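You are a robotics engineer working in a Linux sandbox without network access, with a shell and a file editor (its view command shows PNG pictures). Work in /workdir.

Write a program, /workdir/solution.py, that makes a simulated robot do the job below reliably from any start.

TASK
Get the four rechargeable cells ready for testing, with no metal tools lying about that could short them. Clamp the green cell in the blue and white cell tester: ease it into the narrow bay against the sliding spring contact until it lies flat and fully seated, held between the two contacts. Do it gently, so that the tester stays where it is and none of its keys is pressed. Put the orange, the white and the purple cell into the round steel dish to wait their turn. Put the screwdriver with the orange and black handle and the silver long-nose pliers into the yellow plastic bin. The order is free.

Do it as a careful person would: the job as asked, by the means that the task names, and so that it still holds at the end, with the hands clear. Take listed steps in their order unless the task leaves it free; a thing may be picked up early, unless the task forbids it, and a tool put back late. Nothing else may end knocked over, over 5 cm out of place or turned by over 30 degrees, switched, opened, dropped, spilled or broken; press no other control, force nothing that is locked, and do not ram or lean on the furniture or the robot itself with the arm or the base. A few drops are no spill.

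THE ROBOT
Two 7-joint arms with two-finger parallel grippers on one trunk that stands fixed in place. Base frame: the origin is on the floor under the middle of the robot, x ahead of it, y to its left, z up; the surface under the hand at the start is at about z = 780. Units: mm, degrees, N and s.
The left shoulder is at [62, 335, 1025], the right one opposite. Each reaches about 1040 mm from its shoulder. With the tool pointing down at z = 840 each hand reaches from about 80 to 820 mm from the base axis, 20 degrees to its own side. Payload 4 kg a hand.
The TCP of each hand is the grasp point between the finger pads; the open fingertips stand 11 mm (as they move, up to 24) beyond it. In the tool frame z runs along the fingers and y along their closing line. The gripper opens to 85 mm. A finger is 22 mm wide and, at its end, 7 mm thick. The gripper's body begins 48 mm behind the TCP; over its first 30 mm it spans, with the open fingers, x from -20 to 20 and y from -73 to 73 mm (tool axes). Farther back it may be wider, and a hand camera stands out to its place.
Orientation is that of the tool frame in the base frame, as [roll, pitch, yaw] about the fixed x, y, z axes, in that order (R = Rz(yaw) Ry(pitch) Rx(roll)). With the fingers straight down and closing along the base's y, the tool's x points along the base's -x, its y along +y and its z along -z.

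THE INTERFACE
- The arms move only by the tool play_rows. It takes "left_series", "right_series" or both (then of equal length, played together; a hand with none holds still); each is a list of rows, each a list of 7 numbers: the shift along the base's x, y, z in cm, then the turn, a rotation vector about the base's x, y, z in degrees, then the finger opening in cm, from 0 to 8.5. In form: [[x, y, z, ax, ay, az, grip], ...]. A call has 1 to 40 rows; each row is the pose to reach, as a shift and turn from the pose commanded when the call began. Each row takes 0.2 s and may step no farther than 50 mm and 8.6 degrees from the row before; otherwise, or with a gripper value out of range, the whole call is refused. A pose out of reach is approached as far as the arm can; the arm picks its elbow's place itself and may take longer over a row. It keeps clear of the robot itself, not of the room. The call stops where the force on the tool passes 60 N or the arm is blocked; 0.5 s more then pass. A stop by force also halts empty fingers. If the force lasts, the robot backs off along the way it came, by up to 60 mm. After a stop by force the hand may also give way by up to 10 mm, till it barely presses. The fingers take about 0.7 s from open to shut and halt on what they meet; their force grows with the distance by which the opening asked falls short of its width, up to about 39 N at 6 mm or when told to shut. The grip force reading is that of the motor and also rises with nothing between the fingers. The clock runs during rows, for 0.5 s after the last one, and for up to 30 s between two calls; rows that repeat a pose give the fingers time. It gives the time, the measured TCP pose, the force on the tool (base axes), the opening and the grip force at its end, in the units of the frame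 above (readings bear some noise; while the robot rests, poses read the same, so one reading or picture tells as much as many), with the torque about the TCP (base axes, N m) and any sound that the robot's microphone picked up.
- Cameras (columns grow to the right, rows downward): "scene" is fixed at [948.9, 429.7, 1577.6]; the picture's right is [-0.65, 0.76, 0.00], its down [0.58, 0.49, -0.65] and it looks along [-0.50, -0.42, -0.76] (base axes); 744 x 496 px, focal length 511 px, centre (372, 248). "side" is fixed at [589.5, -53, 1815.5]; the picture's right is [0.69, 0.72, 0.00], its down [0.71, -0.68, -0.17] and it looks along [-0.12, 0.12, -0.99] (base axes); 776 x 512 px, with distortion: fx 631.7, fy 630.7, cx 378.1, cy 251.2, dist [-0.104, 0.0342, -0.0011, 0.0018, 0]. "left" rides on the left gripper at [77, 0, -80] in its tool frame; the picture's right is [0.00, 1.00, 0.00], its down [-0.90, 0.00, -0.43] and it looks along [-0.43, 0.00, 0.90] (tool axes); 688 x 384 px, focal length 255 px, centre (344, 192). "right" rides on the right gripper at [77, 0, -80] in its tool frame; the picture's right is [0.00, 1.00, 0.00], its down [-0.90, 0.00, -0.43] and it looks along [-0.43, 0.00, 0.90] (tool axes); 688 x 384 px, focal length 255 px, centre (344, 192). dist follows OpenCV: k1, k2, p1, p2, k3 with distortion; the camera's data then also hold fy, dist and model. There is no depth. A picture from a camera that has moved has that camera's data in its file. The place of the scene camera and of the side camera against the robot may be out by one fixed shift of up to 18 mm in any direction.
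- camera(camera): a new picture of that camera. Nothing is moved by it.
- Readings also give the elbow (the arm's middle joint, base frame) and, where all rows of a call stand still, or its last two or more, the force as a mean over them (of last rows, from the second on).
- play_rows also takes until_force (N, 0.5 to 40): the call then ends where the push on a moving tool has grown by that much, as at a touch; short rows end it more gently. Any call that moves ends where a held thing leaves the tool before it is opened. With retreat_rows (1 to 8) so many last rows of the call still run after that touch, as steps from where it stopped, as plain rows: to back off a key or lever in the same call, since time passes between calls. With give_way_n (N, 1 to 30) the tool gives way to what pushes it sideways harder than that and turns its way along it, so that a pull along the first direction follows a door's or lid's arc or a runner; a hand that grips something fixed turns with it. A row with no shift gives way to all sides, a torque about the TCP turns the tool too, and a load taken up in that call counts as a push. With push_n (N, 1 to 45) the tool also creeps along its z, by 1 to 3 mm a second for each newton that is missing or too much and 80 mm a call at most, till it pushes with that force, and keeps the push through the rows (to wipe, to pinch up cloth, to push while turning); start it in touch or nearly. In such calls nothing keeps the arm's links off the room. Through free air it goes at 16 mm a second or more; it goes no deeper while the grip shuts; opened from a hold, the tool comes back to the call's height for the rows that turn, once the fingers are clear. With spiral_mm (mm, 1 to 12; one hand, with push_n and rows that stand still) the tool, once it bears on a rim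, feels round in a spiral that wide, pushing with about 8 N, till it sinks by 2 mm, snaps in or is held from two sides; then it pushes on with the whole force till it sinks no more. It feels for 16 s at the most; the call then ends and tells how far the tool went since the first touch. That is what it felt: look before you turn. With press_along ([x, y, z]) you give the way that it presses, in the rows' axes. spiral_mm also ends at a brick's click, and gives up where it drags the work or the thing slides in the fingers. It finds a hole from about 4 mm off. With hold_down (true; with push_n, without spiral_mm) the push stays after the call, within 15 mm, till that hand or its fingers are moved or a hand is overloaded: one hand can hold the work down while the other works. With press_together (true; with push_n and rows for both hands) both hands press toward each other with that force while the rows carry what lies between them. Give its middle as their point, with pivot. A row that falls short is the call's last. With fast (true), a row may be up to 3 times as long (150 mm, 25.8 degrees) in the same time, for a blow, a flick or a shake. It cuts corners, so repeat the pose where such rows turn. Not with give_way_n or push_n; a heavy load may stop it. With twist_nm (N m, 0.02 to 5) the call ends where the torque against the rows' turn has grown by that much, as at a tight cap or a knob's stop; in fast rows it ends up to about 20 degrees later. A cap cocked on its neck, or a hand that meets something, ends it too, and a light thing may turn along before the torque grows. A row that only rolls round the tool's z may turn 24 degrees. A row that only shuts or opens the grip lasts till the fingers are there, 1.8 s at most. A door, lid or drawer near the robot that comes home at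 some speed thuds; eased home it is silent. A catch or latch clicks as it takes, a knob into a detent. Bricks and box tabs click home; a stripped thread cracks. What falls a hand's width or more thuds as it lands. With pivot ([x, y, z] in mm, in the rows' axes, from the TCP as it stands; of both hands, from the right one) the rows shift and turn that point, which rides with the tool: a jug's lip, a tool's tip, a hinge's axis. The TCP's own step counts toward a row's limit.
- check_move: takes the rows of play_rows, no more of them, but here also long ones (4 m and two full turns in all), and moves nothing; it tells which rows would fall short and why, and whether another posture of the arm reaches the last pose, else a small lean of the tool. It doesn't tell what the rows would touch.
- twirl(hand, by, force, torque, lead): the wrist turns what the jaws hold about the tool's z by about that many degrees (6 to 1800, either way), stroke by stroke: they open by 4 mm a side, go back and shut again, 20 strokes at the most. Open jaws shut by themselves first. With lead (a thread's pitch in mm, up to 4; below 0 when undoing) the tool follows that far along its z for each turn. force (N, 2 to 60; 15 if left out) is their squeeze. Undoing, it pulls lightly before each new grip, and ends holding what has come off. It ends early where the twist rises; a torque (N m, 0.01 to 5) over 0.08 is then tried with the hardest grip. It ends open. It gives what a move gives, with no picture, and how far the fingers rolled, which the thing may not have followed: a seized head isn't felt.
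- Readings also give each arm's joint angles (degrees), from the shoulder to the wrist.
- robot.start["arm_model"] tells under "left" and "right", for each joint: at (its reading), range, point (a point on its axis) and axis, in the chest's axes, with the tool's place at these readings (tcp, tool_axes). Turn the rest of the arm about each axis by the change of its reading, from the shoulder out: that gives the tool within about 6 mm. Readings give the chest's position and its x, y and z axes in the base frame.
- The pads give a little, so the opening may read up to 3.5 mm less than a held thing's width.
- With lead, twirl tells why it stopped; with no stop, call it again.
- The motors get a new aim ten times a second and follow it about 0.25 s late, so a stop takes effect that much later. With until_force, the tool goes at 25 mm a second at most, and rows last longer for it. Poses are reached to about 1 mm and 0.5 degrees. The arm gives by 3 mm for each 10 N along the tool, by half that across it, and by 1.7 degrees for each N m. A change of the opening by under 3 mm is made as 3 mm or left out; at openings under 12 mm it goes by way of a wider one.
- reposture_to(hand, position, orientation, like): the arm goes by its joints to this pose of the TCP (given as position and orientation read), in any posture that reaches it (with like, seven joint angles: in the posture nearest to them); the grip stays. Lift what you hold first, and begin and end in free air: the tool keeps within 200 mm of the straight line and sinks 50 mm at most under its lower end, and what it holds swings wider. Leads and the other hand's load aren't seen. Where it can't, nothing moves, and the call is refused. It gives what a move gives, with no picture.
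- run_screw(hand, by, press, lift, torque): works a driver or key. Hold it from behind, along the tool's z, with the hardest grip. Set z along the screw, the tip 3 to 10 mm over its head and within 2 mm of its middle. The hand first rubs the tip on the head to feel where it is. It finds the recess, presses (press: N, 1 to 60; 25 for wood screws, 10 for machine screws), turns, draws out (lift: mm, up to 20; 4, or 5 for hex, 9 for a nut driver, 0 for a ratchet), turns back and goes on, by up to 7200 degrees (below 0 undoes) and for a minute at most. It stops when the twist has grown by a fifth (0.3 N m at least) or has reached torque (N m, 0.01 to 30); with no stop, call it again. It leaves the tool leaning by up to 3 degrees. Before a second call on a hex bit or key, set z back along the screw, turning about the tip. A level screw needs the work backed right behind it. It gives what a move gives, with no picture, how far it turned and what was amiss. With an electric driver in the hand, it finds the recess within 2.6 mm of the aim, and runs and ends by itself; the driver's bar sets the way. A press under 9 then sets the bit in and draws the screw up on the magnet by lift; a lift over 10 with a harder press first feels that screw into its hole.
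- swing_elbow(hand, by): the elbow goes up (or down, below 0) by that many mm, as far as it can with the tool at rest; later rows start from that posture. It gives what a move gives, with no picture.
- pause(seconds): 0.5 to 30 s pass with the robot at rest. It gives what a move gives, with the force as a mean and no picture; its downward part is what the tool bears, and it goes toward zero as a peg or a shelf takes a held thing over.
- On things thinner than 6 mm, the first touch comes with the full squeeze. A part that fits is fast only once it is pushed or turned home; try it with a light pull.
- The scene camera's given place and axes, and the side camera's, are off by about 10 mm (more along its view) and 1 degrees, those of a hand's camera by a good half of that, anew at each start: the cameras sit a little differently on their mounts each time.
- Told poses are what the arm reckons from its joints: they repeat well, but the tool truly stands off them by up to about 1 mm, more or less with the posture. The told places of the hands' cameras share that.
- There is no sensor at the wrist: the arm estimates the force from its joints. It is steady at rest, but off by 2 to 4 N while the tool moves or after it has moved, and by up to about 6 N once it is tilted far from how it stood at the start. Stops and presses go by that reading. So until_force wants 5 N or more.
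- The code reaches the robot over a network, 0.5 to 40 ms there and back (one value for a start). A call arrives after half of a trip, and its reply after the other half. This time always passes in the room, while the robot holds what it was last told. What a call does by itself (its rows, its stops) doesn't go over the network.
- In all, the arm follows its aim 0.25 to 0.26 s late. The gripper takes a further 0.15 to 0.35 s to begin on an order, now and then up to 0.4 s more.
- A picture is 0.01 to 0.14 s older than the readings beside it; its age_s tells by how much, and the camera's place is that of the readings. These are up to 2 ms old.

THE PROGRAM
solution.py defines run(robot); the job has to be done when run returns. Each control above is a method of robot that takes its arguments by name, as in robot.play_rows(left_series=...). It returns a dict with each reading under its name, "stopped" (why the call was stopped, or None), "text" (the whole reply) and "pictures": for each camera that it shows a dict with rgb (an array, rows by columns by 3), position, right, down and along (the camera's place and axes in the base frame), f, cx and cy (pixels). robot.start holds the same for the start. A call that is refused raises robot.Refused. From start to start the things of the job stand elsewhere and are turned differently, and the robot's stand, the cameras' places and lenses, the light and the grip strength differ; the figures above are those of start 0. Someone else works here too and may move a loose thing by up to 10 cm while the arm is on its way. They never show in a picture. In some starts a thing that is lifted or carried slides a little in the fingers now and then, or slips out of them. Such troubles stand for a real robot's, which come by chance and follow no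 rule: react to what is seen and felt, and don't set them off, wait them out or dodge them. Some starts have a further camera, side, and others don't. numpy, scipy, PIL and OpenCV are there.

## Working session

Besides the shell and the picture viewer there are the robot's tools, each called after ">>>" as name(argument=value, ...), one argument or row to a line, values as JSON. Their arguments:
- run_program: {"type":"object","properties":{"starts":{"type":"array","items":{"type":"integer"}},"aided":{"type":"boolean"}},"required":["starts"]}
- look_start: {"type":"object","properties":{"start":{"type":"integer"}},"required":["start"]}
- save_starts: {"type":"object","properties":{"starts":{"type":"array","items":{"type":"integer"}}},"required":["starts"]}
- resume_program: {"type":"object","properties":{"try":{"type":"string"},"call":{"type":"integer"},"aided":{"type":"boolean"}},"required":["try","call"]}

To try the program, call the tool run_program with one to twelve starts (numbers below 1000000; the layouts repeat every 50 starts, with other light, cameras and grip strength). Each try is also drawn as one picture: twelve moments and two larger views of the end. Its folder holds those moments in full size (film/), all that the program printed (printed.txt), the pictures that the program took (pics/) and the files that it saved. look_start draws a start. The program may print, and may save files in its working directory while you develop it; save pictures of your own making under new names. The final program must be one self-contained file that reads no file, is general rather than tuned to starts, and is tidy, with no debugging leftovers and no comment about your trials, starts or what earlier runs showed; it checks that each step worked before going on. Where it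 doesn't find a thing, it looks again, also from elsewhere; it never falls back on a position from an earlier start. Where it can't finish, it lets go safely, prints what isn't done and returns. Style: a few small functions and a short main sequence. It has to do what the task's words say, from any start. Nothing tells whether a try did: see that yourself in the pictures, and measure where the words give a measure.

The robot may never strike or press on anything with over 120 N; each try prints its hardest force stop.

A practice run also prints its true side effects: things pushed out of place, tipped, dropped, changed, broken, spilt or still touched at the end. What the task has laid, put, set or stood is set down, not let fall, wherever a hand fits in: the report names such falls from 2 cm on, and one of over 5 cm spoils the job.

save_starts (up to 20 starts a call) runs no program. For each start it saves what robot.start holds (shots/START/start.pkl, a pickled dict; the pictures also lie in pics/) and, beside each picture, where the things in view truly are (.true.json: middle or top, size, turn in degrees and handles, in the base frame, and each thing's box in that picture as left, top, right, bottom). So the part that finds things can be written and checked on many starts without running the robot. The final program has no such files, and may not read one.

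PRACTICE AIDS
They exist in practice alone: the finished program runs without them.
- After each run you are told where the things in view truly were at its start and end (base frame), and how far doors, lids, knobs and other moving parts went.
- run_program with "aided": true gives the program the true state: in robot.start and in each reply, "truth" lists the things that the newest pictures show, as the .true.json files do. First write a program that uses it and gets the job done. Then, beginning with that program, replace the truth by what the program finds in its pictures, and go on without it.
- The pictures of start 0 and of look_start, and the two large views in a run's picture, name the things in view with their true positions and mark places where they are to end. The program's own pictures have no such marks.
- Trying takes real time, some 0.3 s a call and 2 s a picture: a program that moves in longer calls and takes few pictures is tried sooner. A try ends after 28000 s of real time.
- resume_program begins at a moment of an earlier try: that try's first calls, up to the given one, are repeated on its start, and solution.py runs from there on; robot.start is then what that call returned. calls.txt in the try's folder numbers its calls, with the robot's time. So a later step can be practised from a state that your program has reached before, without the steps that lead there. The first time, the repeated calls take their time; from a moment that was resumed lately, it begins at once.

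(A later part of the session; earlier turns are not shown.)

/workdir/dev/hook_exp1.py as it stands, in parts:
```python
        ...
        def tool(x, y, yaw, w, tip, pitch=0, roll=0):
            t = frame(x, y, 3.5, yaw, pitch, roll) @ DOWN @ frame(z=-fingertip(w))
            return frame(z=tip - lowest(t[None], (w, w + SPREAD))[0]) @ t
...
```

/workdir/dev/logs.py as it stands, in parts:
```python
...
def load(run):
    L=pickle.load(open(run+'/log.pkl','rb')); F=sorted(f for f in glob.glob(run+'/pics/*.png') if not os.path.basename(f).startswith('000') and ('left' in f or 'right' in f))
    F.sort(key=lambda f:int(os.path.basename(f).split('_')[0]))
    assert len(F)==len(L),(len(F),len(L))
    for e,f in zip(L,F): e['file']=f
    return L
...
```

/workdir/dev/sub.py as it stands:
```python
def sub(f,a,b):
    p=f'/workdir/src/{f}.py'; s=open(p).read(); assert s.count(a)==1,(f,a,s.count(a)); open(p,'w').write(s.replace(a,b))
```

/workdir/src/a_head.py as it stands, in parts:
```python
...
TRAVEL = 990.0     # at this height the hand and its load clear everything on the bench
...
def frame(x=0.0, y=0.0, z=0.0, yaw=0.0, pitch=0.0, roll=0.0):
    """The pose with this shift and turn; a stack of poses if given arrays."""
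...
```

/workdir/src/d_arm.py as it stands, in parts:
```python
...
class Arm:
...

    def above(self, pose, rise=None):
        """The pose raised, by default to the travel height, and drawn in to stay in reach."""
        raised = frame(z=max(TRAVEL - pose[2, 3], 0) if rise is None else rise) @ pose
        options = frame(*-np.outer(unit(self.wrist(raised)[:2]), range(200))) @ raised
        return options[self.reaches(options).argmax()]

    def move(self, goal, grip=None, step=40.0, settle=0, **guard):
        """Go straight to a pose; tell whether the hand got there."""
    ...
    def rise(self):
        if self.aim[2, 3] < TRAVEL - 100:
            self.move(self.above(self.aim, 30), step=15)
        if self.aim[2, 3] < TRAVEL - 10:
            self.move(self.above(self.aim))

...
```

```bash
cd /workdir; sed -n 150,400p runs/066_start22/log.txt; ls runs/066_start22; cat runs/066_start22/printed.txt | tail -30
```

```text
   260.2 right pick_up/lower/move/follow [444.2  -5.8 858.1] gap 48.4 F [ 1.7 -0.7 -0.8] j7 -36.2  
LOOK 30 transfer/pick_up/confirm/look
    SPOT bin 0.77 [386.  164.1 780. ] -0.04 err [ 1.  -0.9  0. ] -0.0  
    SPOT tester 0.88 [ 464.4 -157.4  780. ] 11.9 err [ 0.3 -0.5  0. ] 0.4  
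    SPOT green cell 0.93 [320.3 -47.8 780. ] 179.7 err [-0.3  0.8  0. ] -0.3  
    SPOT orange cell 0.00   
    SPOT purple cell 0.85 [437.1 -70.8 780. ] 119.1 err [-0.1  0.2  0. ] 0.1  
    SPOT screwdriver 0.76 [434.4  -6.1 780. ] 3.0 err [ 1.2 -1.1  0. ] 0.0  
    SPOT pliers 0.00   
   262.2 right transfer/pick_up/move/follow [444.3  -6.2 847.9] gap 48.4 F [ 0.9 -0.5 -1. ] j7 -36.1  
   264.3 right pick_up/lower/move/follow [444.3  -6.  808.7] gap 48.4 F [ 2.3 -0.2 -1.5] j7 -36.1  
   266.1 right pick_up/set_grip/move/follow [444.3  -6.1 808.9] gap 33.3 F [ 2.3 -0.4 -1.1] j7 -36.4  
   267.4 right pick_up/lift/move/follow [444.4  -5.5 853.4] gap 33.3 F [ 1.7 -0.6 -3.5] j7 -36.5  
   268.3 right pick_up/lift/move/follow [444.1  -5.6 878.3] gap 33.3 F [ 1.5 -0.5 -2.6] j7 -36.6  
   269.4 right lift/rise/move/follow [444.1  -5.6 908.6] gap 33.3 F [ 1.8  0.3 -2.4] j7 -36.6  
   270.6 right lift/rise/move/follow [444.2  -6.2 989.5] gap 33.3 F [ 1.6 -0.3 -1.5] j7 -36.7  
LOOK 31 transfer/pick_up/lift/look
    FIT gauge [0. 0. 0.] 0.46
    FIT gauge [ 0.3 -0.4  6.2] 0.59
   276.3 right transfer/travel/swing/follow [574.5  96.  990.1] gap 33.3 F [ 2.6 -1.  -2.2] j7 58.8  
   277.8 right transfer/set_grip/move/follow [574.5  96.  990.2] gap 45.6 F [ 2.5 -1.  -1.3] j7 58.8  
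DROP screwdriver [621.  124.3]
JOB screwdriver
   282.1 right travel/park/swing/follow [ 249.4 -450.1 1149.6] gap 45.6 F [ 1.5 -1.2  0. ] j7 4.4  
   286.8 left overlook/travel/swing/follow [ 388.5  201.1 1015.4] gap 17.9 F [ 0.6  0.  -0.2] j7 84.4  
LOOK 32 survey/scan/overlook/look
   290.8 left overlook/travel/swing/follow [ 709.2  160.2 1015.7] gap 17.9 F [ 0.6  0.3 -0.4] j7 74.1  
LOOK 33 survey/scan/overlook/look
   295.1 left travel/park/swing/follow [ 249.5  450.  1149.9] gap 17.9 F [ 0.4 -0.6 -0.7] j7 4.7  
   300.5 right overlook/travel/swing/follow [ 318.3  -50.9 1015.5] gap 45.6 F [ 1.9 -0.9 -0.8] j7 -89.8  
LOOK 34 survey/scan/overlook/look
   303.4 right overlook/travel/swing/follow [ 585.9  -47.5 1015.4] gap 45.6 F [ 0.9 -0.2 -1.4] j7 -70.9  
LOOK 35 survey/scan/overlook/look
    SPOT screwdriver 0.00   
   310.2 right travel/park/swing/follow [ 249.9 -450.2 1150.3] gap 45.6 F [ 1.3  0.3 -1.1] j7 4.6  
   313.2 left overlook/travel/swing/follow [ 355.2  188.5 1085.5] gap 17.9 F [ 1.  -0.1  0.3] j7 35.4  
LOOK 36 survey/scan/overlook/look
   316.7 left overlook/travel/swing/follow [ 679.3  141.8 1084.9] gap 17.9 F [ 0.5 -2.2  1.3] j7 32.0  
LOOK 37 survey/scan/overlook/look
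   320.3 left travel/park/swing/follow [ 249.1  450.  1150.4] gap 17.9 F [1.  1.2 0.5] j7 4.7  
   324.4 right overlook/travel/swing/follow [ 318.2  -88.6 1085.4] gap 45.6 F [ 0.6  0.4 -0.5] j7 -28.5  
LOOK 38 survey/scan/overlook/look
   326.8 right overlook/travel/swing/follow [ 575.5  -83.5 1085.1] gap 45.6 F [ 1.2 -0.7 -1.2] j7 -22.4  
LOOK 39 survey/scan/overlook/look
    SPOT screwdriver 0.86 [515.2  80.5 780. ] 89.8 err [1.4 0.8 0. ] 1.8  
   333.4 right travel/park/swing/follow [ 249.5 -449.9 1150.4] gap 45.6 F [ 2.3  0.1 -1.3] j7 4.9  
   337.2 left overlook/travel/swing/follow [ 417.1  211.9 1040.6] gap 17.9 F [ 0.3 -0.8 -1.5] j7 66.0  
LOOK 40 transfer/rummage/overlook/look
   338.6 left overlook/travel/swing/follow [ 323.2  213.8 1040.9] gap 17.9 F [2.  0.9 0.2] j7 75.4  
LOOK 41 transfer/rummage/overlook/look
   346.6 left overlook/travel/swing/follow [ 338.8  183.4 1040.8] gap 17.9 F [ 0.4 -0.5 -0.3] j7 -66.8  
LOOK 42 transfer/rummage/overlook/look
   348.5 left overlook/travel/swing/follow [ 335.    94.5 1040.3] gap 17.9 F [1.2 3.1 0.2] j7 -68.3  
LOOK 43 transfer/rummage/overlook/look
ASKEW screwdriver bin [515.4 135.5 795. ] nan true [518.0, 137.0, 795.0] 69
    GRASP left -3.6 [-9.  -4.6 29.4] [ 15. -32.  -0.] 32
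    PLACE left -9.9 [-47.    0.    3.5] 20.0
    GRASP right -3.0 [-11.1  -4.6  28.2] [-15.  40. 180.] 32
    PLACE right 1.06 [-47.   -6.1   3.5] -20.0
   361.3 left travel/park/swing/follow [ 249.8  449.4 1150.2] gap 17.9 F [ 0.8 -0.2 -0.9] j7 4.6  
   365.7 right pick_up/travel/swing/follow [519.7  69.9 989.9] gap 45.6 F [-0.6 -1.  -1.1] j7 79.0  
   367.1 right pick_up/set_grip/move/follow [519.9  69.7 989.9] gap 48.4 F [-0.7 -0.9 -1.1] j7 79.0  
LOOK 44 bring_home/pick_up/confirm/look
    SPOT bin 0.81 [387.  164.6 780. ] -0.22 err [ 2.  -0.4  0. ] -0.2  
    SPOT dish 0.68 [622.9 158.2 780. ] -10.9 err [ 2.8 -2.9  0. ] 0.0  
    SPOT purple cell 0.92 [438.3 -70.7 780. ] 120.3 err [0.4 1.3 0. ] 1.3  
    SPOT screwdriver 0.74 [516.9  79.7 780. ] 91.7 err [ 0.7 -0.9  0. ] 3.7  
    SPOT pliers 0.80 [370.3 193.3 783.5] 171.0 err [-0.7 -1.2  0. ] -0.4  
   373.9 right pick_up/lower/move/follow [521.5  68.7 858.2] gap 48.4 F [-0.2 -0.2 -0.4] j7 89.1  
LOOK 45 bring_home/pick_up/confirm/look
    SPOT bin 0.67 [386.7 161.9 780. ] 0.04 err [ 1.7 -3.1  0. ] 0.0  
    SPOT dish 0.69 [623.1 159.3 780. ] -10.5 err [ 3.1 -1.8  0. ] 0.0  
    SPOT purple cell 0.00   
    SPOT screwdriver 0.67 [516.   78.9 780. ] 92.0 err [-0.2 -0.   0. ] 4.0  
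    SPOT pliers 0.00   
   376.0 right bring_home/pick_up/move/follow [520.8  67.8 848.7] gap 48.4 F [ 1.  -0.4  0.7] j7 90.0  
   378.1 right pick_up/lower/move/follow [520.7  68.  809.3] gap 48.4 F [ 0.8 -0.8  0.9] j7 92.5  
   380.1 right pick_up/set_grip/move/follow [522.2  68.1 809.1] gap 36.1 F [ 2.7 -0.3  2.3] j7 92.1  
   381.4 right pick_up/lift/move/follow [521.   67.5 853.4] gap 35.6 F [ 0.6  0.  -1.6] j7 90.1  
   382.1 right pick_up/lift/move/follow [521.3  67.5 853.6] gap 35.6 F [ 0.4  0.  -1.6] j7 90.1  
   383.2 right lift/rise/move/follow [521.3  67.4 883.6] gap 35.6 F [ 1.5 -0.7 -2.2] j7 87.7  
   384.4 right lift/rise/move/follow [520.5  67.6 990.5] gap 35.6 F [ 0.8  0.  -1. ] j7 79.5  
LOOK 46 bring_home/pick_up/lift/look
    FIT gauge [0. 0. 0.] 0.40
    FIT gauge [ 0.36  1.3  -1.72] 0.46
    PLACE right 1.18 [-47.   -6.1   3.5] -20.0
   388.0 right travel/swing/move/follow [521.2  67.6 990.3] gap 34.7 F [ 0.8 -0.3 -1.2] j7 7.5  
   391.9 right travel/swing/move/follow [328.3 -11.8 990.3] gap 34.4 F [ 1.9 -1.  -0.7] j7 -1.2  
   395.8 right travel/swing/move/follow [328.9 -12.  989.7] gap 34.4 F [ 0.9 -0.6 -1.9] j7 -113.6  
   398.0 right approach/travel/swing/follow [328.8 157.9 989.8] gap 34.4 F [ 2.5 -0.5 -1.8] j7 -96.7  
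LOOK 47 put_away/approach/confirm/look
    FIT gauge [0. 0. 0.] 0.22
    FIT gauge [ 1.67  0.76 -1.05] 0.30
    SPOT bin 0.00   
    SPOT green cell 0.93 [321.4 -47.6 780. ] 180.0 err [-1.4  0.6  0. ] -0.0  
    SPOT pliers 0.00   
PRINT screwdriver: lost sight of the bin
   406.0 right travel/park/swing/follow [ 250.2 -450.1 1149.9] gap 34.4 F [ 1.7 -0.2 -2.8] j7 4.7  
   409.2 left overlook/travel/swing/follow [ 345.   174.2 1065.1] gap 17.9 F [-0.5  1.5 -1. ] j7 4.2  
LOOK 48 survey/scan/overlook/look
   412.6 left overlook/travel/swing/follow [ 670.9  125.6 1065.6] gap 17.9 F [0.6 0.1 0. ] j7 8.0  
LOOK 49 survey/scan/overlook/look
   416.4 left travel/park/swing/follow [ 249.5  449.6 1149.6] gap 17.9 F [1.9 0.6 0.8] j7 4.4  
   420.1 right overlook/travel/swing/follow [ 328.2 -105.5 1065.7] gap 34.4 F [ 0.7 -1.  -2.2] j7 3.6  
LOOK 50 survey/scan/overlook/look
    FIT gauge [0. 0. 0.] 0.24
    FIT gauge [ 2.   1.5 -3. ] 0.39
   422.5 right overlook/travel/swing/follow [ 579.9 -102.3 1065.6] gap 34.4 F [ 1.1  0.5 -0.8] j7 2.7  
LOOK 51 survey/scan/overlook/look
    FIT gauge [0. 0. 0.] 0.25
    FIT gauge [ 1.7  1.7 -3.1] 0.41
    SPOT bin 0.96 [293.8 167.2 780. ] -28.1 err [1.5 1.  0. ] -0.1  
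    PLACE right 0.61 [-47.   -6.1   3.5] -20.0
   434.3 right approach/travel/swing/follow [240.3  21.1 990.1] gap 34.4 F [ 1.4 -0.3 -1.7] j7 -132.6  
   438.6 right travel/swing/move/follow [240.7  21.  989.3] gap 33.9 F [ 2.6 -0.6 -2.6] j7 -10.4  
   439.9 right travel/swing/move/follow [240.8 119.  989.8] gap 33.3 F [ 1.7 -0.7 -2.3] j7 -9.3  OOR
PRINT screwdriver: the move was cut short
    PLACE right -1.39 [-47.   -6.1   3.5] -20.0
   441.2 right travel/swing/move/follow [240.5 118.1 989.4] gap 33.3 F [ 2.2 -0.6 -1.7] j7 -1.2  
   442.0 right travel/swing/move/follow [240.5 118.3 989.4] gap 33.3 F [ 2.4 -0.6 -1.9] j7 -1.2  OOR
PRINT screwdriver: the move was cut short
    PLACE right -2.7 [-54.9 -36.7   3.5] -10.0
   443.2 right travel/swing/move/follow [240.4 118.9 990.1] gap 33.3 F [ 2.1  0.  -2.5] j7 0.3  
   443.9 right travel/swing/move/follow [240.5 118.7 989.9] gap 33.3 F [ 1.9 -0.1 -1.9] j7 0.3  OOR
PRINT screwdriver: the move was cut short
    PLACE right -2.9 [-54.9 -18.4   3.5] -10.0
   445.2 right travel/swing/move/follow [240.7 118.2 989.3] gap 33.3 F [ 1.8 -0.1 -2.3] j7 -0.1  
   445.9 right travel/swing/move/follow [240.7 118.3 989.6] gap 33.3 F [ 1.6 -0.1 -1.8] j7 -0.1  OOR
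PRINT screwdriver: the move was cut short
    PLACE right -3.2 [-54.9  30.6   3.5] 0.0
   447.2 right travel/swing/move/follow [240.7 118.4 989.5] gap 33.3 F [ 1.6 -0.1 -1.8] j7 -0.1  
   447.9 right travel/swing/move/follow [240.1 119.8 990.1] gap 33.3 F [ 1.9 -0.8 -1.5] j7 0.0  OOR
PRINT screwdriver: the move was cut short
    PLACE right -3.3 [-54.9 -36.7   3.5] 0.0
   449.1 right travel/swing/move/follow [240.2 119.8 989.9] gap 33.3 F [ 2.1 -0.6 -1.9] j7 0.0  
   449.8 right travel/swing/move/follow [240.1 119.8 989.9] gap 33.3 F [ 2.1 -0.5 -1.9] j7 -0.1  OOR
PRINT screwdriver: the move was cut short
    PLACE right -3.4 [-54.9   6.1   3.5] -10.0
   451.0 right travel/swing/move/follow [240.1 119.9 989.9] gap 33.3 F [ 2.1 -0.5 -1.9] j7 -0.1  
   451.7 right travel/swing/move/follow [240.1 119.9 989.9] gap 33.3 F [ 2.1 -0.5 -1.9] j7 -0.1  OOR
PRINT screwdriver: the move was cut short
   458.0 right put_back/travel/swing/follow [520.8  67.8 990.2] gap 33.3 F [-0.5 -1.2 -0.8] j7 79.9  
   465.8 right put_back/lower/move/follow [520.1  67.6 811.1] gap 33.3 F [-0.4 -1.9  5.1] j7 92.4  
   467.9 right release/set_grip/move/follow [520.1  67.6 811.1] gap 41.7 F [ 0.6  0.2 -0.5] j7 92.4  
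   469.1 right put_back/rise/move/follow [520.6  68.  838.5] gap 41.7 F [ 0.5 -1.1 -1.1] j7 90.4  
   470.4 right put_back/rise/move/follow [521.1  67.7 990.5] gap 41.7 F [ 0.4 -0.4 -0.7] j7 78.5  
   474.8 right stand_clear/park/swing/follow [ 249.2 -450.2 1150.2] gap 41.7 F [ 1.  -0.3 -0.1] j7 5.0  
JOB screwdriver
    GRASP left 8.0 [-0.   0.  28.5] [ 0. -0. -0.] 32
    PLACE left 4.7 [ 54.9 -12.2   3.5] 160.0
    GRASP right 8.0 [-0.   0.  28.5] [  0.  -0. 180.] 32
    PLACE right 11.2 [-54.9   0.    3.5] -20.0
   484.9 right pick_up/travel/swing/follow [515.9  78.8 989.9] gap 41.7 F [ 1.2 -1.1 -0.9] j7 59.7  
   486.4 right pick_up/set_grip/move/follow [515.9  78.6 990.1] gap 48.7 F [ 0.9 -0.9 -1.1] j7 59.7  
LOOK 52 bring_home/pick_up/confirm/look
    SPOT dish 0.84 [621.  158.4 780. ] -10.4 err [ 0.9 -2.6  0. ] 0.0  
    SPOT purple cell 0.00   
    SPOT screwdriver 0.78 [517.4  75.9 780. ] 101.4 err [-1.2 -1.2  0. ] 1.4  
    SPOT pliers 0.00   
   493.1 right pick_up/lower/move/follow [517.2  75.6 858.5] gap 48.7 F [1.  0.  0.8] j7 70.9  
LOOK 53 bring_home/pick_up/confirm/look
    SPOT dish 0.83 [620.6 159.3 780. ] -10.4 err [ 0.5 -1.8  0. ] 0.0  
    SPOT purple cell 0.00   
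    SPOT screwdriver 0.72 [517.6  71.6 780. ] 102.9 err [-5.5 -0.6  0. ] 2.9  
    SPOT pliers 0.00   
   494.3 right bring_home/pick_up/move/follow [517.6  71.7 848.5] gap 48.7 F [ 0.5 -0.6 -0.8] j7 72.6  
   496.4 right pick_up/lower/move/follow [517.4  71.6 808.3] gap 48.7 F [ 1.2 -1.  -0.1] j7 73.5  
   498.2 right pick_up/set_grip/move/follow [517.3  71.6 808.2] gap 33.9 F [ 1.  -1.2  0.2] j7 73.5  
   499.5 right pick_up/lift/move/follow [517.5  71.5 853.9] gap 33.9 F [ 1.5  0.1 -2.2] j7 73.0  
   500.6 right pick_up/lift/move/follow [517.1  12.9 878.7] gap 33.9 F [ 1.5 -0.4 -1.9] j7 78.4  
   501.7 right lift/rise/move/follow [517.8  13.3 909.4] gap 33.9 F [ 1.6 -0.7 -1.1] j7 77.4  
   503.0 right lift/rise/move/follow [517.6  13.6 990.5] gap 33.9 F [ 1.3 -0.4 -1.6] j7 76.0  
LOOK 54 bring_home/pick_up/lift/look
    FIT gauge [0. 0. 0.] 0.46
    FIT gauge [-4.5  3.5  6.3] 0.71
    PLACE right 11.2 [-54.9   0.    3.5] -20.0
   513.8 right approach/travel/swing/follow [245.3  22.8 990.4] gap 33.9 F [ 2.6  0.2 -1.8] j7 -114.4  
   516.0 right approach/travel/swing/follow [245.4 193.2 989.9] gap 33.6 F [ 1.7 -0.6 -2.4] j7 -116.3  
LOOK 55 put_away/approach/confirm/look
    FIT gauge [0. 0. 0.] 0.47
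    FIT gauge [-4.9  4.   5.8] 0.77
    SPOT bin 0.00   
    SPOT green cell 0.00   
    SPOT pliers 0.00   
PRINT screwdriver: lost sight of the bin
   524.4 right travel/park/swing/follow [ 249.7 -449.4 1149.5] gap 33.6 F [ 2.5  0.7 -1.4] j7 4.9  
   529.9 left overlook/travel/swing/follow [345.6 122.7 989.8] gap 17.9 F [ 0.  -2.   0.6] j7 -91.3  
LOOK 56 survey/scan/overlook/look
   533.9 left overlook/travel/swing/follow [681.5  75.5 989.9] gap 17.9 F [ 1.3 -2.2 -0.6] j7 -60.6  
LOOK 57 survey/scan/overlook/look
   538.1 left travel/park/swing/follow [ 250.   449.7 1149.7] gap 17.9 F [2.  1.1 0.2] j7 4.8  
   542.8 right overlook/travel/swing/follow [ 379.4 -124.4  989.5] gap 33.6 F [ 0.8 -0.9 -1.6] j7 83.3  
LOOK 58 survey/scan/overlook/look
    FIT gauge [0. 0. 0.] 0.46
    FIT gauge [-4.9  4.2  6.3] 0.75
   545.5 right overlook/travel/swing/follow [ 624.3 -134.3  989.5] gap 33.6 F [ 1.6 -0.6 -1.5] j7 76.3  
LOOK 59 survey/scan/overlook/look
    FIT gauge [0. 0. 0.] 0.48
    FIT gauge [-4.6  4.   5.6] 0.74
    SPOT bin 0.00   
   554.0 right travel/park/swing/follow [ 250.  -450.4 1149.7] gap 33.6 F [ 1.4 -1.  -0.9] j7 4.3  
   558.6 left overlook/travel/swing/follow [ 388.8  201.1 1015.4] gap 17.9 F [ 2.5  0.2 -1.1] j7 84.4  
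LOOK 60 survey/scan/overlook/look
   562.7 left overlook/travel/swing/follow [ 709.3  160.2 1014.8] gap 17.9 F [0.6 1.6 0.4] j7 74.2  
LOOK 61 survey/scan/overlook/look
   567.0 left travel/park/swing/follow [ 249.9  450.3 1150.3] gap 17.9 F [ 1.7 -0.6  0.2] j7 4.3  
   572.4 right overlook/travel/swing/follow [ 318.2  -51.  1015.6] gap 33.6 F [ 1.8 -1.5 -0.6] j7 -90.0  
LOOK 62 survey/scan/overlook/look
    FIT gauge [0. 0. 0.] 0.46
    FIT gauge [-4.8  4.1  6.2] 0.76
   575.2 right overlook/travel/swing/follow [ 585.9  -48.  1015. ] gap 33.6 F [ 2.  -0.3 -1.6] j7 -70.6  
LOOK 63 survey/scan/overlook/look
    FIT gauge [0. 0. 0.] 0.77
    FIT gauge [-0.97  1.01 -0.9 ] 0.80
    SPOT bin 0.00   
   584.5 right travel/park/swing/follow [ 249.9 -450.4 1149.9] gap 33.6 F [ 1.7 -1.5 -1.1] j7 5.1  
   587.5 left overlook/travel/swing/follow [ 355.6  187.9 1085.3] gap 17.9 F [ 0.8 -1.5  0.2] j7 35.0  
LOOK 64 survey/scan/overlook/look
   591.0 left overlook/travel/swing/follow [ 679.5  142.2 1085.2] gap 17.9 F [ 1.1 -0.7  0.6] j7 31.5  
LOOK 65 survey/scan/overlook/look
   594.5 left travel/park/swing/follow [ 249.7  450.1 1149.9] gap 17.9 F [ 1.7 -0.6  0.2] j7 5.2  
   598.5 right overlook/travel/swing/follow [ 318.   -89.  1085.3] gap 33.6 F [ 0.5 -0.3 -0.6] j7 -29.1  
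LOOK 66 survey/scan/overlook/look
    FIT gauge [0. 0. 0.] 0.78
    FIT gauge [-0.64  0.57 -0.03] 0.79
   601.0 right overlook/travel/swing/follow [ 575.7  -83.7 1084.9] gap 33.6 F [ 1.4 -0.5 -1.5] j7 -22.3  
LOOK 67 survey/scan/overlook/look
    FIT gauge [0. 0. 0.] 0.76
    FIT gauge [-1.08  1.14 -0.81] 0.78
    SPOT bin 0.00   
   609.0 right travel/park/swing/follow [ 249.5 -450.  1150.1] gap 33.6 F [ 0.5  0.2 -1.3] j7 5.0  
   612.1 left overlook/travel/swing/follow [ 344.6  173.9 1065.3] gap 17.9 F [ 0.  -0.5 -0.5] j7 3.9  
LOOK 68 survey/scan/overlook/look
   615.5 left overlook/travel/swing/follow [ 671.3  125.6 1065.4] gap 17.9 F [0. 0. 2.] j7 8.3  
LOOK 69 survey/scan/overlook/look
   619.4 left travel/park/swing/follow [ 250.1  449.6 1150.1] gap 17.9 F [ 1.1  0.1 -1. ] j7 4.6  
   623.0 right overlook/travel/swing/follow [ 327.4 -105.3 1065.1] gap 33.6 F [ 0.8 -1.1  0. ] j7 3.3  
LOOK 70 survey/scan/overlook/look
    FIT gauge [0. 0. 0.] 0.73
    FIT gauge [-1.13  1.18 -0.53] 0.75
   625.5 right overlook/travel/swing/follow [ 580.  -102.4 1064.7] gap 33.6 F [ 0.5 -0.2 -2.2] j7 2.4  
LOOK 71 survey/scan/overlook/look
    FIT gauge [0. 0. 0.] 0.78
    FIT gauge [-1.07  1.17 -0.53] 0.80
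    SPOT bin 0.00   
   633.2 right put_back/travel/swing/follow [519.3  66.9 990.5] gap 33.6 F [ 0.8 -1.  -0.4] j7 70.9  
   641.2 right put_back/lower/move/follow [518.9  67.2 808.1] gap 33.6 F [-0.8 -2.8  5.4] j7 75.3  
   643.3 right release/set_grip/move/follow [519.   67.2 808.3] gap 41.7 F [ 1.1 -1.4  0. ] j7 75.4  
   644.5 right put_back/rise/move/follow [518.7  67.2 835.3] gap 41.7 F [ 0.9  0.1 -1.2] j7 74.6  
   645.8 right put_back/rise/move/follow [519.   66.4 990.6] gap 41.7 F [ 2.7  0.  -0.7] j7 70.6  
   650.3 right stand_clear/park/swing/follow [ 250.  -450.3 1150.4] gap 41.7 F [ 1.4  0.  -0.2] j7 5.2  
calls.txt
film
film.png
log.pkl
log.txt
pics
printed.txt
solution.py
solution.py:1184: RuntimeWarning: invalid value encountered in arccos
  note('ASKEW', thing.name, c.name, *(() if thing.pose is None else (carry(thing.pose, [(-30 if thing.name == 'pliers' else 55, 0, thing.shape.axis)])[0], float(np.degrees(np.arccos(thing.pose[2, 2]))))), 'true', t.get('centre'), t.get('tilt'))
Not done: the screwdriver could not be seen to lie in the bin.
```

```bash
cd /workdir; cat src/c_see.py; cat dev/build.sh; cat dev/hook_exp11.py; cat dev/hook_log.py
```

```text
# ---------------------------------------------------------------- seeing

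def background(image, size):
    """The median round each pixel, for values from 0 to 255."""
    return cv2.medianBlur(np.clip(image, 0, 255).astype(np.uint8), size).astype(np.float32)


def colour_maps(rgb):
    """For each colour two pictures: one that steps down by 1 or more at its edges, one that is 1 on it."""
    image = cv2.GaussianBlur(rgb.astype(np.float32), (0, 0), 0.6)
    r, g, b = cv2.split(image)
    grey = (r + g + b) / 3 + 15
    light = np.log(grey)
    vivid = np.ptp(image, axis=2) / (image.max(2) + 20)
    warmth = 100 + 100 * cv2.GaussianBlur(((r + g) / 2 - b) / grey, (0, 0), 0.8)
    tint = abs(warmth - background(warmth, 61)) / 100
    contrast = abs(light - np.log(background(grey, 31)))
    hues = {'green': (g - np.maximum(r, b)) / 18, 'purple': ((r + b) / 2 - g - 0.2 * abs(b - r)) / 16,
            'orange': (r - g - 0.3 * abs(g - b)) / 18, 'yellow': (np.minimum(r, g) - b) / 25}
    maps = {name: (hue, 2 * hue - 0.5) for name, hue in hues.items()}
    bright, plain = (grey - 70) / 30, (0.55 - vivid) / 0.2
    maps.update(pale=(r / 35, bright), dark=(-light / 0.25, (170 - grey) / 30),
                white=((light + 3 * tint) / 0.15, np.minimum(bright, (0.35 - vivid) / 0.1)),
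                steel=((contrast + 16 * tint) / 0.4, np.minimum(plain, bright + 1)),
                rim=(light / 0.15, np.minimum(plain, bright + 1)))
    return {name: (steps, np.clip(cover, 0, 1)) for name, (steps, cover) in maps.items()}


def sample(image, pixels):
    """The image's values at a table of (column, row) places."""
    places = (pixels - 0.5).astype(np.float32)
    return cv2.remap(image, places, None, cv2.INTER_LINEAR, borderMode=cv2.BORDER_REPLICATE)


class View:
    """A picture from a hand camera, with a mask of what the hand and its load leave free."""

    def __init__(self, picture, arm):
        self.arm, self.tool = arm, arm.pose
        self.focal, self.centre = picture['f'], np.array([picture['cx'], picture['cy']])
        self.maps = colour_maps(picture['rgb'])
        self.free = np.zeros(picture['rgb'].shape[:2], np.uint8)
        self.free[4:-4, 4:-4] = 1
        self.hide(inverse(arm.mount), hand_balls(arm.gap))

    def local(self, pose):
        """A pose as the camera sees it."""
        return inverse(self.tool @ self.arm.mount) @ pose

    def eye(self):
        return (self.tool @ self.arm.mount)[:3, 3]

    def pixels(self, points):
        return points[..., :2] / np.maximum(points[..., 2:], 1) * self.focal + self.centre

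    def hide(self, pose, balls):
        centres = carry(pose, balls[:, :3])
        for pixel, depth, radius in zip(self.pixels(centres), centres[:, 2], balls[:, 3]):
            if depth > 40:
                cv2.circle(self.free, pixel.astype(int).tolist(), int(radius * self.focal / depth) + 2, 0, -1)

    def shows(self, pixels):
        column, row = np.clip(pixels, 0, np.subtract(self.free.shape[::-1], 1)).astype(int).T
        return self.free[row, column].T > 0


Trace = namedtuple('Trace', 'points across pixels weights match share')


def trace(view, line, pose, span):
    """Where an edge truly runs in a picture, within span mm of where the pose puts it."""
    eye = inverse(pose)[:3, 3]
    points = line.points
    due = line.facing * ((eye - points) * line.normals).sum(1) >= 0
    if line.round:
        centres = points * (1, 0, 1)
        points = centres + points[:, 1:2] * unit(np.cross((1, 0, 0), centres - eye))
    local = carry(pose, points)
    pixels = view.pixels(local)
    along = unit(view.pixels(carry(pose, points + np.cross((0, 0, 1), line.normals))) - pixels)
    keep = due & view.shows(pixels)
    if keep.sum() < 3:
        return None
    points, pixels, along = points[keep], pixels[keep], along[keep]
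    across = along[:, ::-1] * (-1, 1)
    scale = view.focal / np.median(local[keep, 2])
    width = max(span * scale, 1.5)
    offsets = np.arange(-np.ceil(width) - 2, np.ceil(width) + 2.1, 0.5)
    rays = pixels[:, None] + offsets[:, None] * across[:, None]
    steps, cover = view.maps[line.colour]
    strips = [sample(steps, rays + k * along[:, None]) for k in (-1, 0, 1)]
    profile = sum(strips) / 3
    step, offsets = profile[:, :-6] - profile[:, 6:], offsets[3:-3]
    askew = 1.5 * (strips[0] - strips[2])[:, 3:-3] / np.maximum(abs(step), 0.5)
    step = abs(step) if line.colour == 'rim' else step
    worth = sample(cover, rays[:, :-6]) * np.exp(-askew ** 2)
    best = 1 + (step * worth * np.exp(-0.5 * (offsets / width) ** 2))[:, 1:-1].argmax(1)
    rows = np.arange(len(step))
    before, peak, after = (step[rows, best + k] for k in (-1, 0, 1))
    shift = offsets[best] + np.clip((after - before) / np.maximum(2 * peak - before - after, 1e-3) / 4, -2, 2)
    weights = np.clip(peak, 0, 1) * worth[rows, best]
    match = np.mean(weights * np.exp(-0.5 * (shift / (0.8 + scale)) ** 2))
    return Trace(points, across, pixels + shift[:, None] * across, weights, match, keep.mean())


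def fit(views, shape, model, slack, spans, need=0.6):
    """Fit an outline to pictures; give the values found and how well it matches (0 to 1).

    model(values, view) is the thing's pose as that camera sees it, and slack is how far each value
    may be expected to lie from zero. One more value takes up the swelling of blurred edges. A full
    match needs the given share of the outline in view.
    """
    def traces(view, span):
        found = (trace(view, line, model(values[:-1], view), span) for line in shape.edges)
        return [each for each in found if each]

    def misfit(values, tolerance):
        parts = [values[:-1] / slack / 2]
        for view, (points, across, pixels, weights) in targets:
            seen = view.pixels(carry(model(values[:-1], view), points))
            off = ((seen - pixels) * across).sum(1) + values[-1]
            parts += [weights * np.sign(off) * tolerance * np.sqrt(np.log1p((off / tolerance) ** 2)),
                      weights * values[-1] / 3]
        return np.concatenate(parts)

    values = np.zeros(len(slack) + 1)
    for span in spans:
        targets = [(view, [np.concatenate(column) for column in list(zip(*found))[:4]])
                   for view in views for found in [traces(view, span)] if found]
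        values = least_squares(misfit, values, args=[0.3 + span / 5], max_nfev=8).x
    found = [each for view in views for each in traces(view, 2)]
    expected = len(views) * sum(line.weight for line in shape.edges)
    shares = sum(each.share for each in found)
    return values[:-1], sum(each.match * each.share for each in found) / max(shares, need * expected)


def slopes(view, plan, colour, height, facing):
    """How a colour falls off along x and y at a grid of places, where such an edge can show."""
    pixels = view.pixels(carry(view.local(frame(z=height)), plan))
    steps, cover = view.maps[colour]
    steps = np.minimum(steps, 2) if colour == 'yellow' else steps
    flat = cv2.GaussianBlur(sample(cv2.GaussianBlur(steps, (0, 0), 0.7), pixels), (0, 0), 0.7)
    slope = -(cv2.Sobel(flat, -1, 1, 0) + 1j * cv2.Sobel(flat, -1, 0, 1)) / 4
    toward = (view.eye() - plan) @ (1, -1j, 0)
    slope *= view.shows(pixels) & (facing * (slope * toward).real >= 0)
    slope = (slope / np.hypot(abs(slope), 0.5)) ** (2 if colour == 'rim' else 1)
    slope *= cv2.blur(sample(cv2.dilate(cover, None), pixels), (3, 3))
    return slope.real.astype(np.float32), slope.imag.astype(np.float32)


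def candidates(view, shape, centre, radius, count=4):
    """The likeliest poses of an outline round a place on its support, from plan views of a picture."""
    points = np.vstack([line.points for line in shape.edges])
    middle = (points.min(0) + points.max(0)) / 2 * (1, 1, 0)
    extent = np.linalg.norm((points - middle)[:, :2], axis=1).max()
    half, margin = int(radius / PIXEL), int(extent / PIXEL) + 2
    ticks = np.arange(-half - margin, half + margin) * PIXEL
    plan = centre + np.stack(np.broadcast_arrays(ticks, ticks[:, None], 0), -1)
    layers = [(line.colour, round(line.points[:, 2].mean()), line.facing) for line in shape.edges]
    fields = {layer: slopes(view, plan, *layer) for layer in set(layers)}

    best, best_yaw = np.zeros((2, 2 * half, 2 * half), np.float32)
    for yaw in np.arange(0, 360, min(np.degrees(5 / extent), 10)):
        score, turn = np.zeros_like(best), frame(yaw=yaw)
        for line, layer in zip(shape.edges, layers):
            stride = 1 + len(line.points) // 9
            places = np.rint(carry(turn, line.points[::stride] - middle)[:, :2] / PIXEL).astype(int) + margin
            normals = (carry(turn, line.normals[::stride]) @ (1, 1j, 0)) ** (2 if line.colour == 'rim' else 1)
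            for (column, row), normal in zip(places, normals * line.weight / len(places)):
                for field, part in zip(fields[layer], (normal.real, normal.imag)):
                    cv2.scaleAdd(field[row:row + 2 * half, column:column + 2 * half], part, score, score)
        best_yaw[score > best] = yaw
        best = np.maximum(best, score)

    best /= sum(line.weight for line in shape.edges)
    peaks = np.argwhere((best == cv2.dilate(best, np.ones((9, 9)))) & (best > 0.15))
    peaks = sorted(map(tuple, peaks), key=lambda peak: -best[peak])[:count]
    return [frame(*plan[row + margin, column + margin], best_yaw[row, column]) @ frame(*-middle)
            for row, column in peaks]


Sighting = namedtuple('Sighting', 'match pose shape')


def refine(view, shape, pose, need=0.6):
    """The sighting near a pose; an uncalibrated camera may misjudge its height."""
    slack = (10, 10, 0.1 if view.arm.calibrated else 8, 10)
    values, match = fit([view], shape, lambda values, view: view.local(pose @ frame(*values)),
                        slack, (7, 4, 2), need)
    return Sighting(match, pose @ frame(values[0], values[1], 0, values[3]), shape)


def search(view, thing, things):
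    """Sightings of a thing on the bench or in a container, but not behind or within another thing.

    A thing whose last place is out of sight, or is seen too flatly, is taken to be there still.
    """
    eye = view.eye()
    if thing.pose is not None:
        shown = view.shows(view.pixels(carry(view.local(frame()), thing.outline())))
        if shown.mean() < 0.3 or eye[2] < BENCH + thing.shape.axis + 80:
            return
    centre, radius = (eye, 300) if thing.pose is None else (thing.pose[:3, 3], 140)
    others = [other for other in things if other is not thing and other.pose is not None]
    for shape in thing.shapes:
        for pose in candidates(view, shape, np.array([*centre[:2], BENCH]), radius):
            ray = eye - carry(pose, [(0, 0, shape.axis)])[0]
            container = None
            for other in others:
                raised = frame(*ray * other.shape.floor / ray[2]) @ pose
                if other.can_hold(thing) and other.encloses(raised):
                    pose, container = raised, other
            start = carry(pose, [(0, 0, shape.axis)])[0]
            sight = beads([(start, (start + eye) / 2, 2)])
            if clearance(frame()[None], sight, [other for other in others if other is not container]) > -4:
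                yield refine(view, shape, pose)


def spot(thing, views, things):
    """Find a thing in these pictures and note its pose; give the match, or 0 if it does not show.

    Where it was before, a poorer match will do, as it may be partly hidden.
    """
    def aligned(pose):
        """Of the poses that look alike, the one nearest to the last."""
        turn = 0 if thing.pose is None else heading(inverse(pose) @ thing.pose)
        return pose @ frame(yaw=round(turn / thing.shape.symmetry) * thing.shape.symmetry)

    def stayed(sighting):
        return thing.pose is not None and drift(aligned(sighting.pose), thing.pose) < 6

    least, sightings = thing.shape.least, []
    if thing.pose is not None:
        sightings = [each for view in views for each in [refine(view, thing.shape, thing.pose, 0.3)]
                     if each.match > least * (0.7 if stayed(each) else 1)]
    if all(each.match < least + 0.12 for each in sightings):
        sightings += [each for view in views for each in search(view, thing, things) if each.match > least]
    if not sightings:
        return 0
    match, pose, thing.shape = max(sightings, key=lambda each: each.match + 0.12 * stayed(each))
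    thing.pose = aligned(pose)
    return match


def spot_askew(thing, views, container):
    """Find a thing that rests on a container, by fitting its height and tilt to several pictures as well."""
    def sighting(shape, pose):
        values, match = fit(views, shape, lambda values, view: view.local(pose @ frame(*values)),
                            (15, 15, 30, 15, 30, 0.1 if shape.round else 30), (14, 14, 10, 7, 4, 2))
        return Sighting(match, pose @ frame(*values), shape)

    centre = container.pose[:3, 3] + (0, 0, 0.7 * container.shape.axis)
    sightings = [each for view, shape in product(views, thing.shapes) for pose in candidates(view, shape, centre, 130)
                 for each in [sighting(shape, pose)] if each.match > 0.9 * shape.least]
    if sightings:
        _, pose, thing.shape = max(sightings, key=lambda each: each.match)
        flat = frame(*pose[:2, 3], BENCH + container.shape.floor * container.encloses(pose), heading(pose))
        heights = [carry(each, thing.shape.body[:, :3])[:, 2] for each in (pose, flat)]
        thing.pose = flat if np.allclose(*heights, rtol=0, atol=6) else pose


def gauge(view, shape, tool):
    """The tool's pose in the frame of its load: as it was, unless the load has clearly slid or tilted."""
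    def slid(values):
        return tool @ frame(values[0], 0, values[1], pitch=values[2])

    def model(values, view):
        return inverse(slid(values) @ view.arm.mount)

    _, unmoved = fit([view], shape, model, (3, 1, 2), ())
    values, match = fit([view], shape, model, (3, 1, 2), (10, 5, 2, 1))
    return slid(values) if match > max(0.72, unmoved + 0.3) else tool


def fit_mount(arm, thing, views):
    """Find how the camera sits on the hand, from views of one thing from several sides."""
    def model(values, view):
        return inverse(view.tool @ arm.mount @ frame(*values[3:])) @ thing.pose @ frame(*values[:2], 0, values[2])

    values, match = fit(views, thing.shape, model, (10, 10, 5, 6, 6, 6, 0.7, 0.7, 0.7), (14, 8, 4, 2, 1))
    if match > thing.shape.least:
        arm.mount, arm.calibrated = arm.mount @ frame(*values[3:]), True
        thing.pose = thing.pose @ frame(*values[:2], 0, values[2])
    return match
#!/bin/bash
cd /workdir
cat src/a_head.py src/b_things.py src/c_see.py src/d_arm.py src/e_plan.py src/f_job.py > solution.py
for h in "$@"; do cat dev/$h.py >> solution.py; done
python3 -c "import ast;ast.parse(open('solution.py').read())"; wc -l solution.py

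# ======== drop the tools on the dish or the bin, then do the job
_transfer1, _SEEN = transfer, []
def transfer(arms, thing, things):
    if 'cell' in thing.name: thing.done = True; return
    if thing.name not in _SEEN:
        _SEEN.append(thing.name); T = {t.name: t for t in things}; rng = np.random.default_rng(int(thing.pose[0, 3] * 100))
        arm = pick_up(arms, thing, things); a = rng.uniform(0, 6.28); r = rng.uniform(0, 50)
        for _ in range(50):
            c = T['dish'].pose[:2, 3] + r * np.array([np.cos(a), min(np.sin(a), 0)])
            tool = arm.above(frame(*c, 800, rng.uniform(0, 360)) @ frame(*-thing.shape.body[:6, :3].mean(0)) @ arm.grasp.tool)
            if arm.strain(tool) < 3: break
        arm.travel(tool); arm.set_grip(arm.gap + 12); arm.load = None; note('DROP', thing.name, c); thing.pose = None
    _transfer1(arms, thing, things)
def recheck(*a): pass
_sa0 = spot_askew
def spot_askew(thing, views, c):
    _sa0(thing, views, c); t = next((v.truth[k] for v in views for k in v.truth if k.endswith(thing.name)), {})
    note('ASKEW', thing.name, c.name, *(() if thing.pose is None else (carry(thing.pose, [(-30 if thing.name == 'pliers' else 55, 0, thing.shape.axis)])[0], float(np.degrees(np.arccos(thing.pose[2, 2]))))), 'true', t.get('centre'), t.get('tilt'))
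def print(*a):
    note('PRINT', *a)
    if 'Not done' in a[0] or 'Stopped' in a[0] or 'Traceback' in a[0]: _print(*a)

# ======== DEV LOGGING
import pickle as _pk, time as _tm, sys as _sys, traceback as _tb
_LOG = []; _TRUTH = {}; _OUT = []; _ARMS = {}; _JOB = [None]; _THINGS = []
_print = print
def note(*a): _OUT.append(' '.join(str(np.round(x, 2 if np.max(np.abs(x)) < 2 else 1)) if isinstance(x, (float, np.floating, np.ndarray)) else str(x) for x in a))
def print(*a): note('PRINT', *a); _print(*a)
def _stack():
    f = _sys._getframe(2); names = []
    while f and len(names) < 4:
        n = f.f_code.co_name
        if n[0] not in '_<': names.append(n)
        f = f.f_back
    return '/'.join(names[::-1])
_init0 = Arm.__init__
def _init(self, *a): _init0(self, *a); _ARMS[self.side] = self
Arm.__init__ = _init
_read0 = Arm.read
def _read(self, reply):
    _read0(self, reply); self.reply = reply
    if hasattr(self, 'aim'):
        note('  ', reply['time_s'], self.side, _stack(), self.pose[:3, 3], 'gap', self.gap, 'F', np.array(reply[self.side + '_force']), 'j7', reply[self.side + '_joint angles'][6], (reply['stopped'] or '')[:90], 'OOR' if 'out of reach' in reply['text'] else '')
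Arm.read = _read
_view0 = View.__init__
def _view(self, pic, arm):
    _view0(self, pic, arm)
    _LOG.append(dict(pic={k: v for k, v in pic.items() if k != 'rgb'}, side=arm.side, tool=arm.pose, gap=arm.gap, truth=dict(_TRUTH), tag=_stack(), mount=arm.mount,
                     load=arm.load and arm.load.name, grasp=arm.grasp and tuple(arm.grasp), job=_JOB[0], known={t.name: t.pose for t in _THINGS}))
    self.index = len(_LOG) - 1; self.truth = dict(_TRUTH); note('LOOK', self.index, _LOG[-1]['tag'])
View.__init__ = _view
class _Robot:
    def __init__(self, robot): self._robot = robot
    def __getattr__(self, name): return getattr(self._robot, name)
    def camera(self, **k):
        r = self._robot.camera(**k); _TRUTH.clear(); _TRUTH.update({t['name']: t for t in r.get('truth') or []}); return r
_thing0 = Thing.__init__
def _thing(self, *a, **k): _thing0(self, *a, **k); _THINGS.append(self)
Thing.__init__ = _thing
_spot0 = spot
def spot(thing, views, things):
    before = thing.pose; m = _spot0(thing, views, things)
    t = next((t for t in (true_xyzyaw(thing.name, v.truth) for v in views[::-1]) if t), None); e = ''
    if m and t:
        d = inverse(frame(*t)) @ thing.pose; a = 0 if thing.name == 'dish' else (heading(d) + 90) % 180 - 90 if 'cell' in thing.name else heading(d)
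        e = f"err {np.round(d[:3, 3], 1)} {a:.1f}" + (' BAD' if np.hypot(*d[:2, 3]) > 6 or abs(a) > 6 else '')
    note('    SPOT', thing.name, f'{m:.2f}', *([thing.pose[:3, 3], float(heading(thing.pose))] if m else []), e, f'JUMP {apart(before, thing.pose):.0f}' if m and before is not None and apart(before, thing.pose) > 6 else '',
         'open' + str([s is thing.shape for s in thing.shapes].index(True)) if thing.shape is not thing.shapes[0] else '')
    return m
_fit0 = fit
def fit(views, shape, model, slack, *a, **k):
    r = _fit0(views, shape, model, slack, *a, **k)
    if len(slack) not in (4, 6): note('    FIT', {3: 'gauge', 5: 'seat', 9: 'mount'}[len(slack)], r[0], f'{r[1]:.2f}')
    return r
_pg0 = plan_grasp
def plan_grasp(arm, thing, things):
    g = _pg0(arm, thing, things); note('    GRASP', arm.side, float(g.merit), g.tool[:3, 3], Rotation.from_matrix((g.tool @ DOWN)[:3, :3]).as_euler('xyz', degrees=True), g.width); return g
_pp0 = plan_placing
def plan_placing(arm, *a):
    p = _pp0(arm, *a); note('    PLACE', arm.side, float(p.merit), p.thing[:3, 3], float(heading(p.thing))); return p
_transfer0 = transfer
def transfer(arms, thing, *a):
    _JOB[0] = thing.name; note('JOB', thing.name); r = _transfer0(arms, thing, *a); _JOB[0] = None; return r
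_run0 = run
def run(robot):
    t0 = _tm.time(); c0 = _tm.process_time()
    try: _run0(_Robot(robot))
    except Exception: print(_tb.format_exc())
    note('REAL', _tm.time() - t0, 'CPU', _tm.process_time() - c0)
    _pk.dump(_LOG, open('log.pkl', 'wb')); open('log.txt', 'w').write('\n'.join(_OUT) + '\n')
```

```bash
cd /workdir/dev; cat sub.py; python3 - <<'E'
from sub import sub
sub('d_arm', '''    def above(self, pose, rise=None):
        """The pose raised, by default to the travel height, and drawn in to stay in reach."""
        raised = frame(z=max(TRAVEL - pose[2, 3], 0) if rise is None else rise) @ pose
''', '''    def travel_height(self):
        """Higher with a leaning grip, since its load dips as the wrist twists."""
        if not self.load:
            return TRAVEL
        axis, place = self.grasp.tool[:3, 2:].T
        length = np.linalg.norm(self.load.shape.body[:, :3] - place, axis=1).max()
        return TRAVEL + length * np.sin(2 * np.arctan2(np.hypot(*axis[:2]), -axis[2]))

    def above(self, pose, rise=None):
        """The pose raised, by default to the travel height, and drawn in to stay in reach."""
        raised = frame(z=max(self.travel_height() - pose[2, 3], 0) if rise is None else rise) @ pose
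''')
sub('d_arm', '''        if self.aim[2, 3] < TRAVEL - 10:
            self.move(self.above(self.aim))''', '''        if self.aim[2, 3] < self.travel_height() - 10:
            self.move(self.above(self.aim))''')
E
cd ..; dev/build.sh tr hook_log hook_exp11
```

```text
def sub(f,a,b):
    p=f'/workdir/src/{f}.py'; s=open(p).read(); assert s.count(a)==1,(f,a,s.count(a)); open(p,'w').write(s.replace(a,b))
1195 solution.py
```

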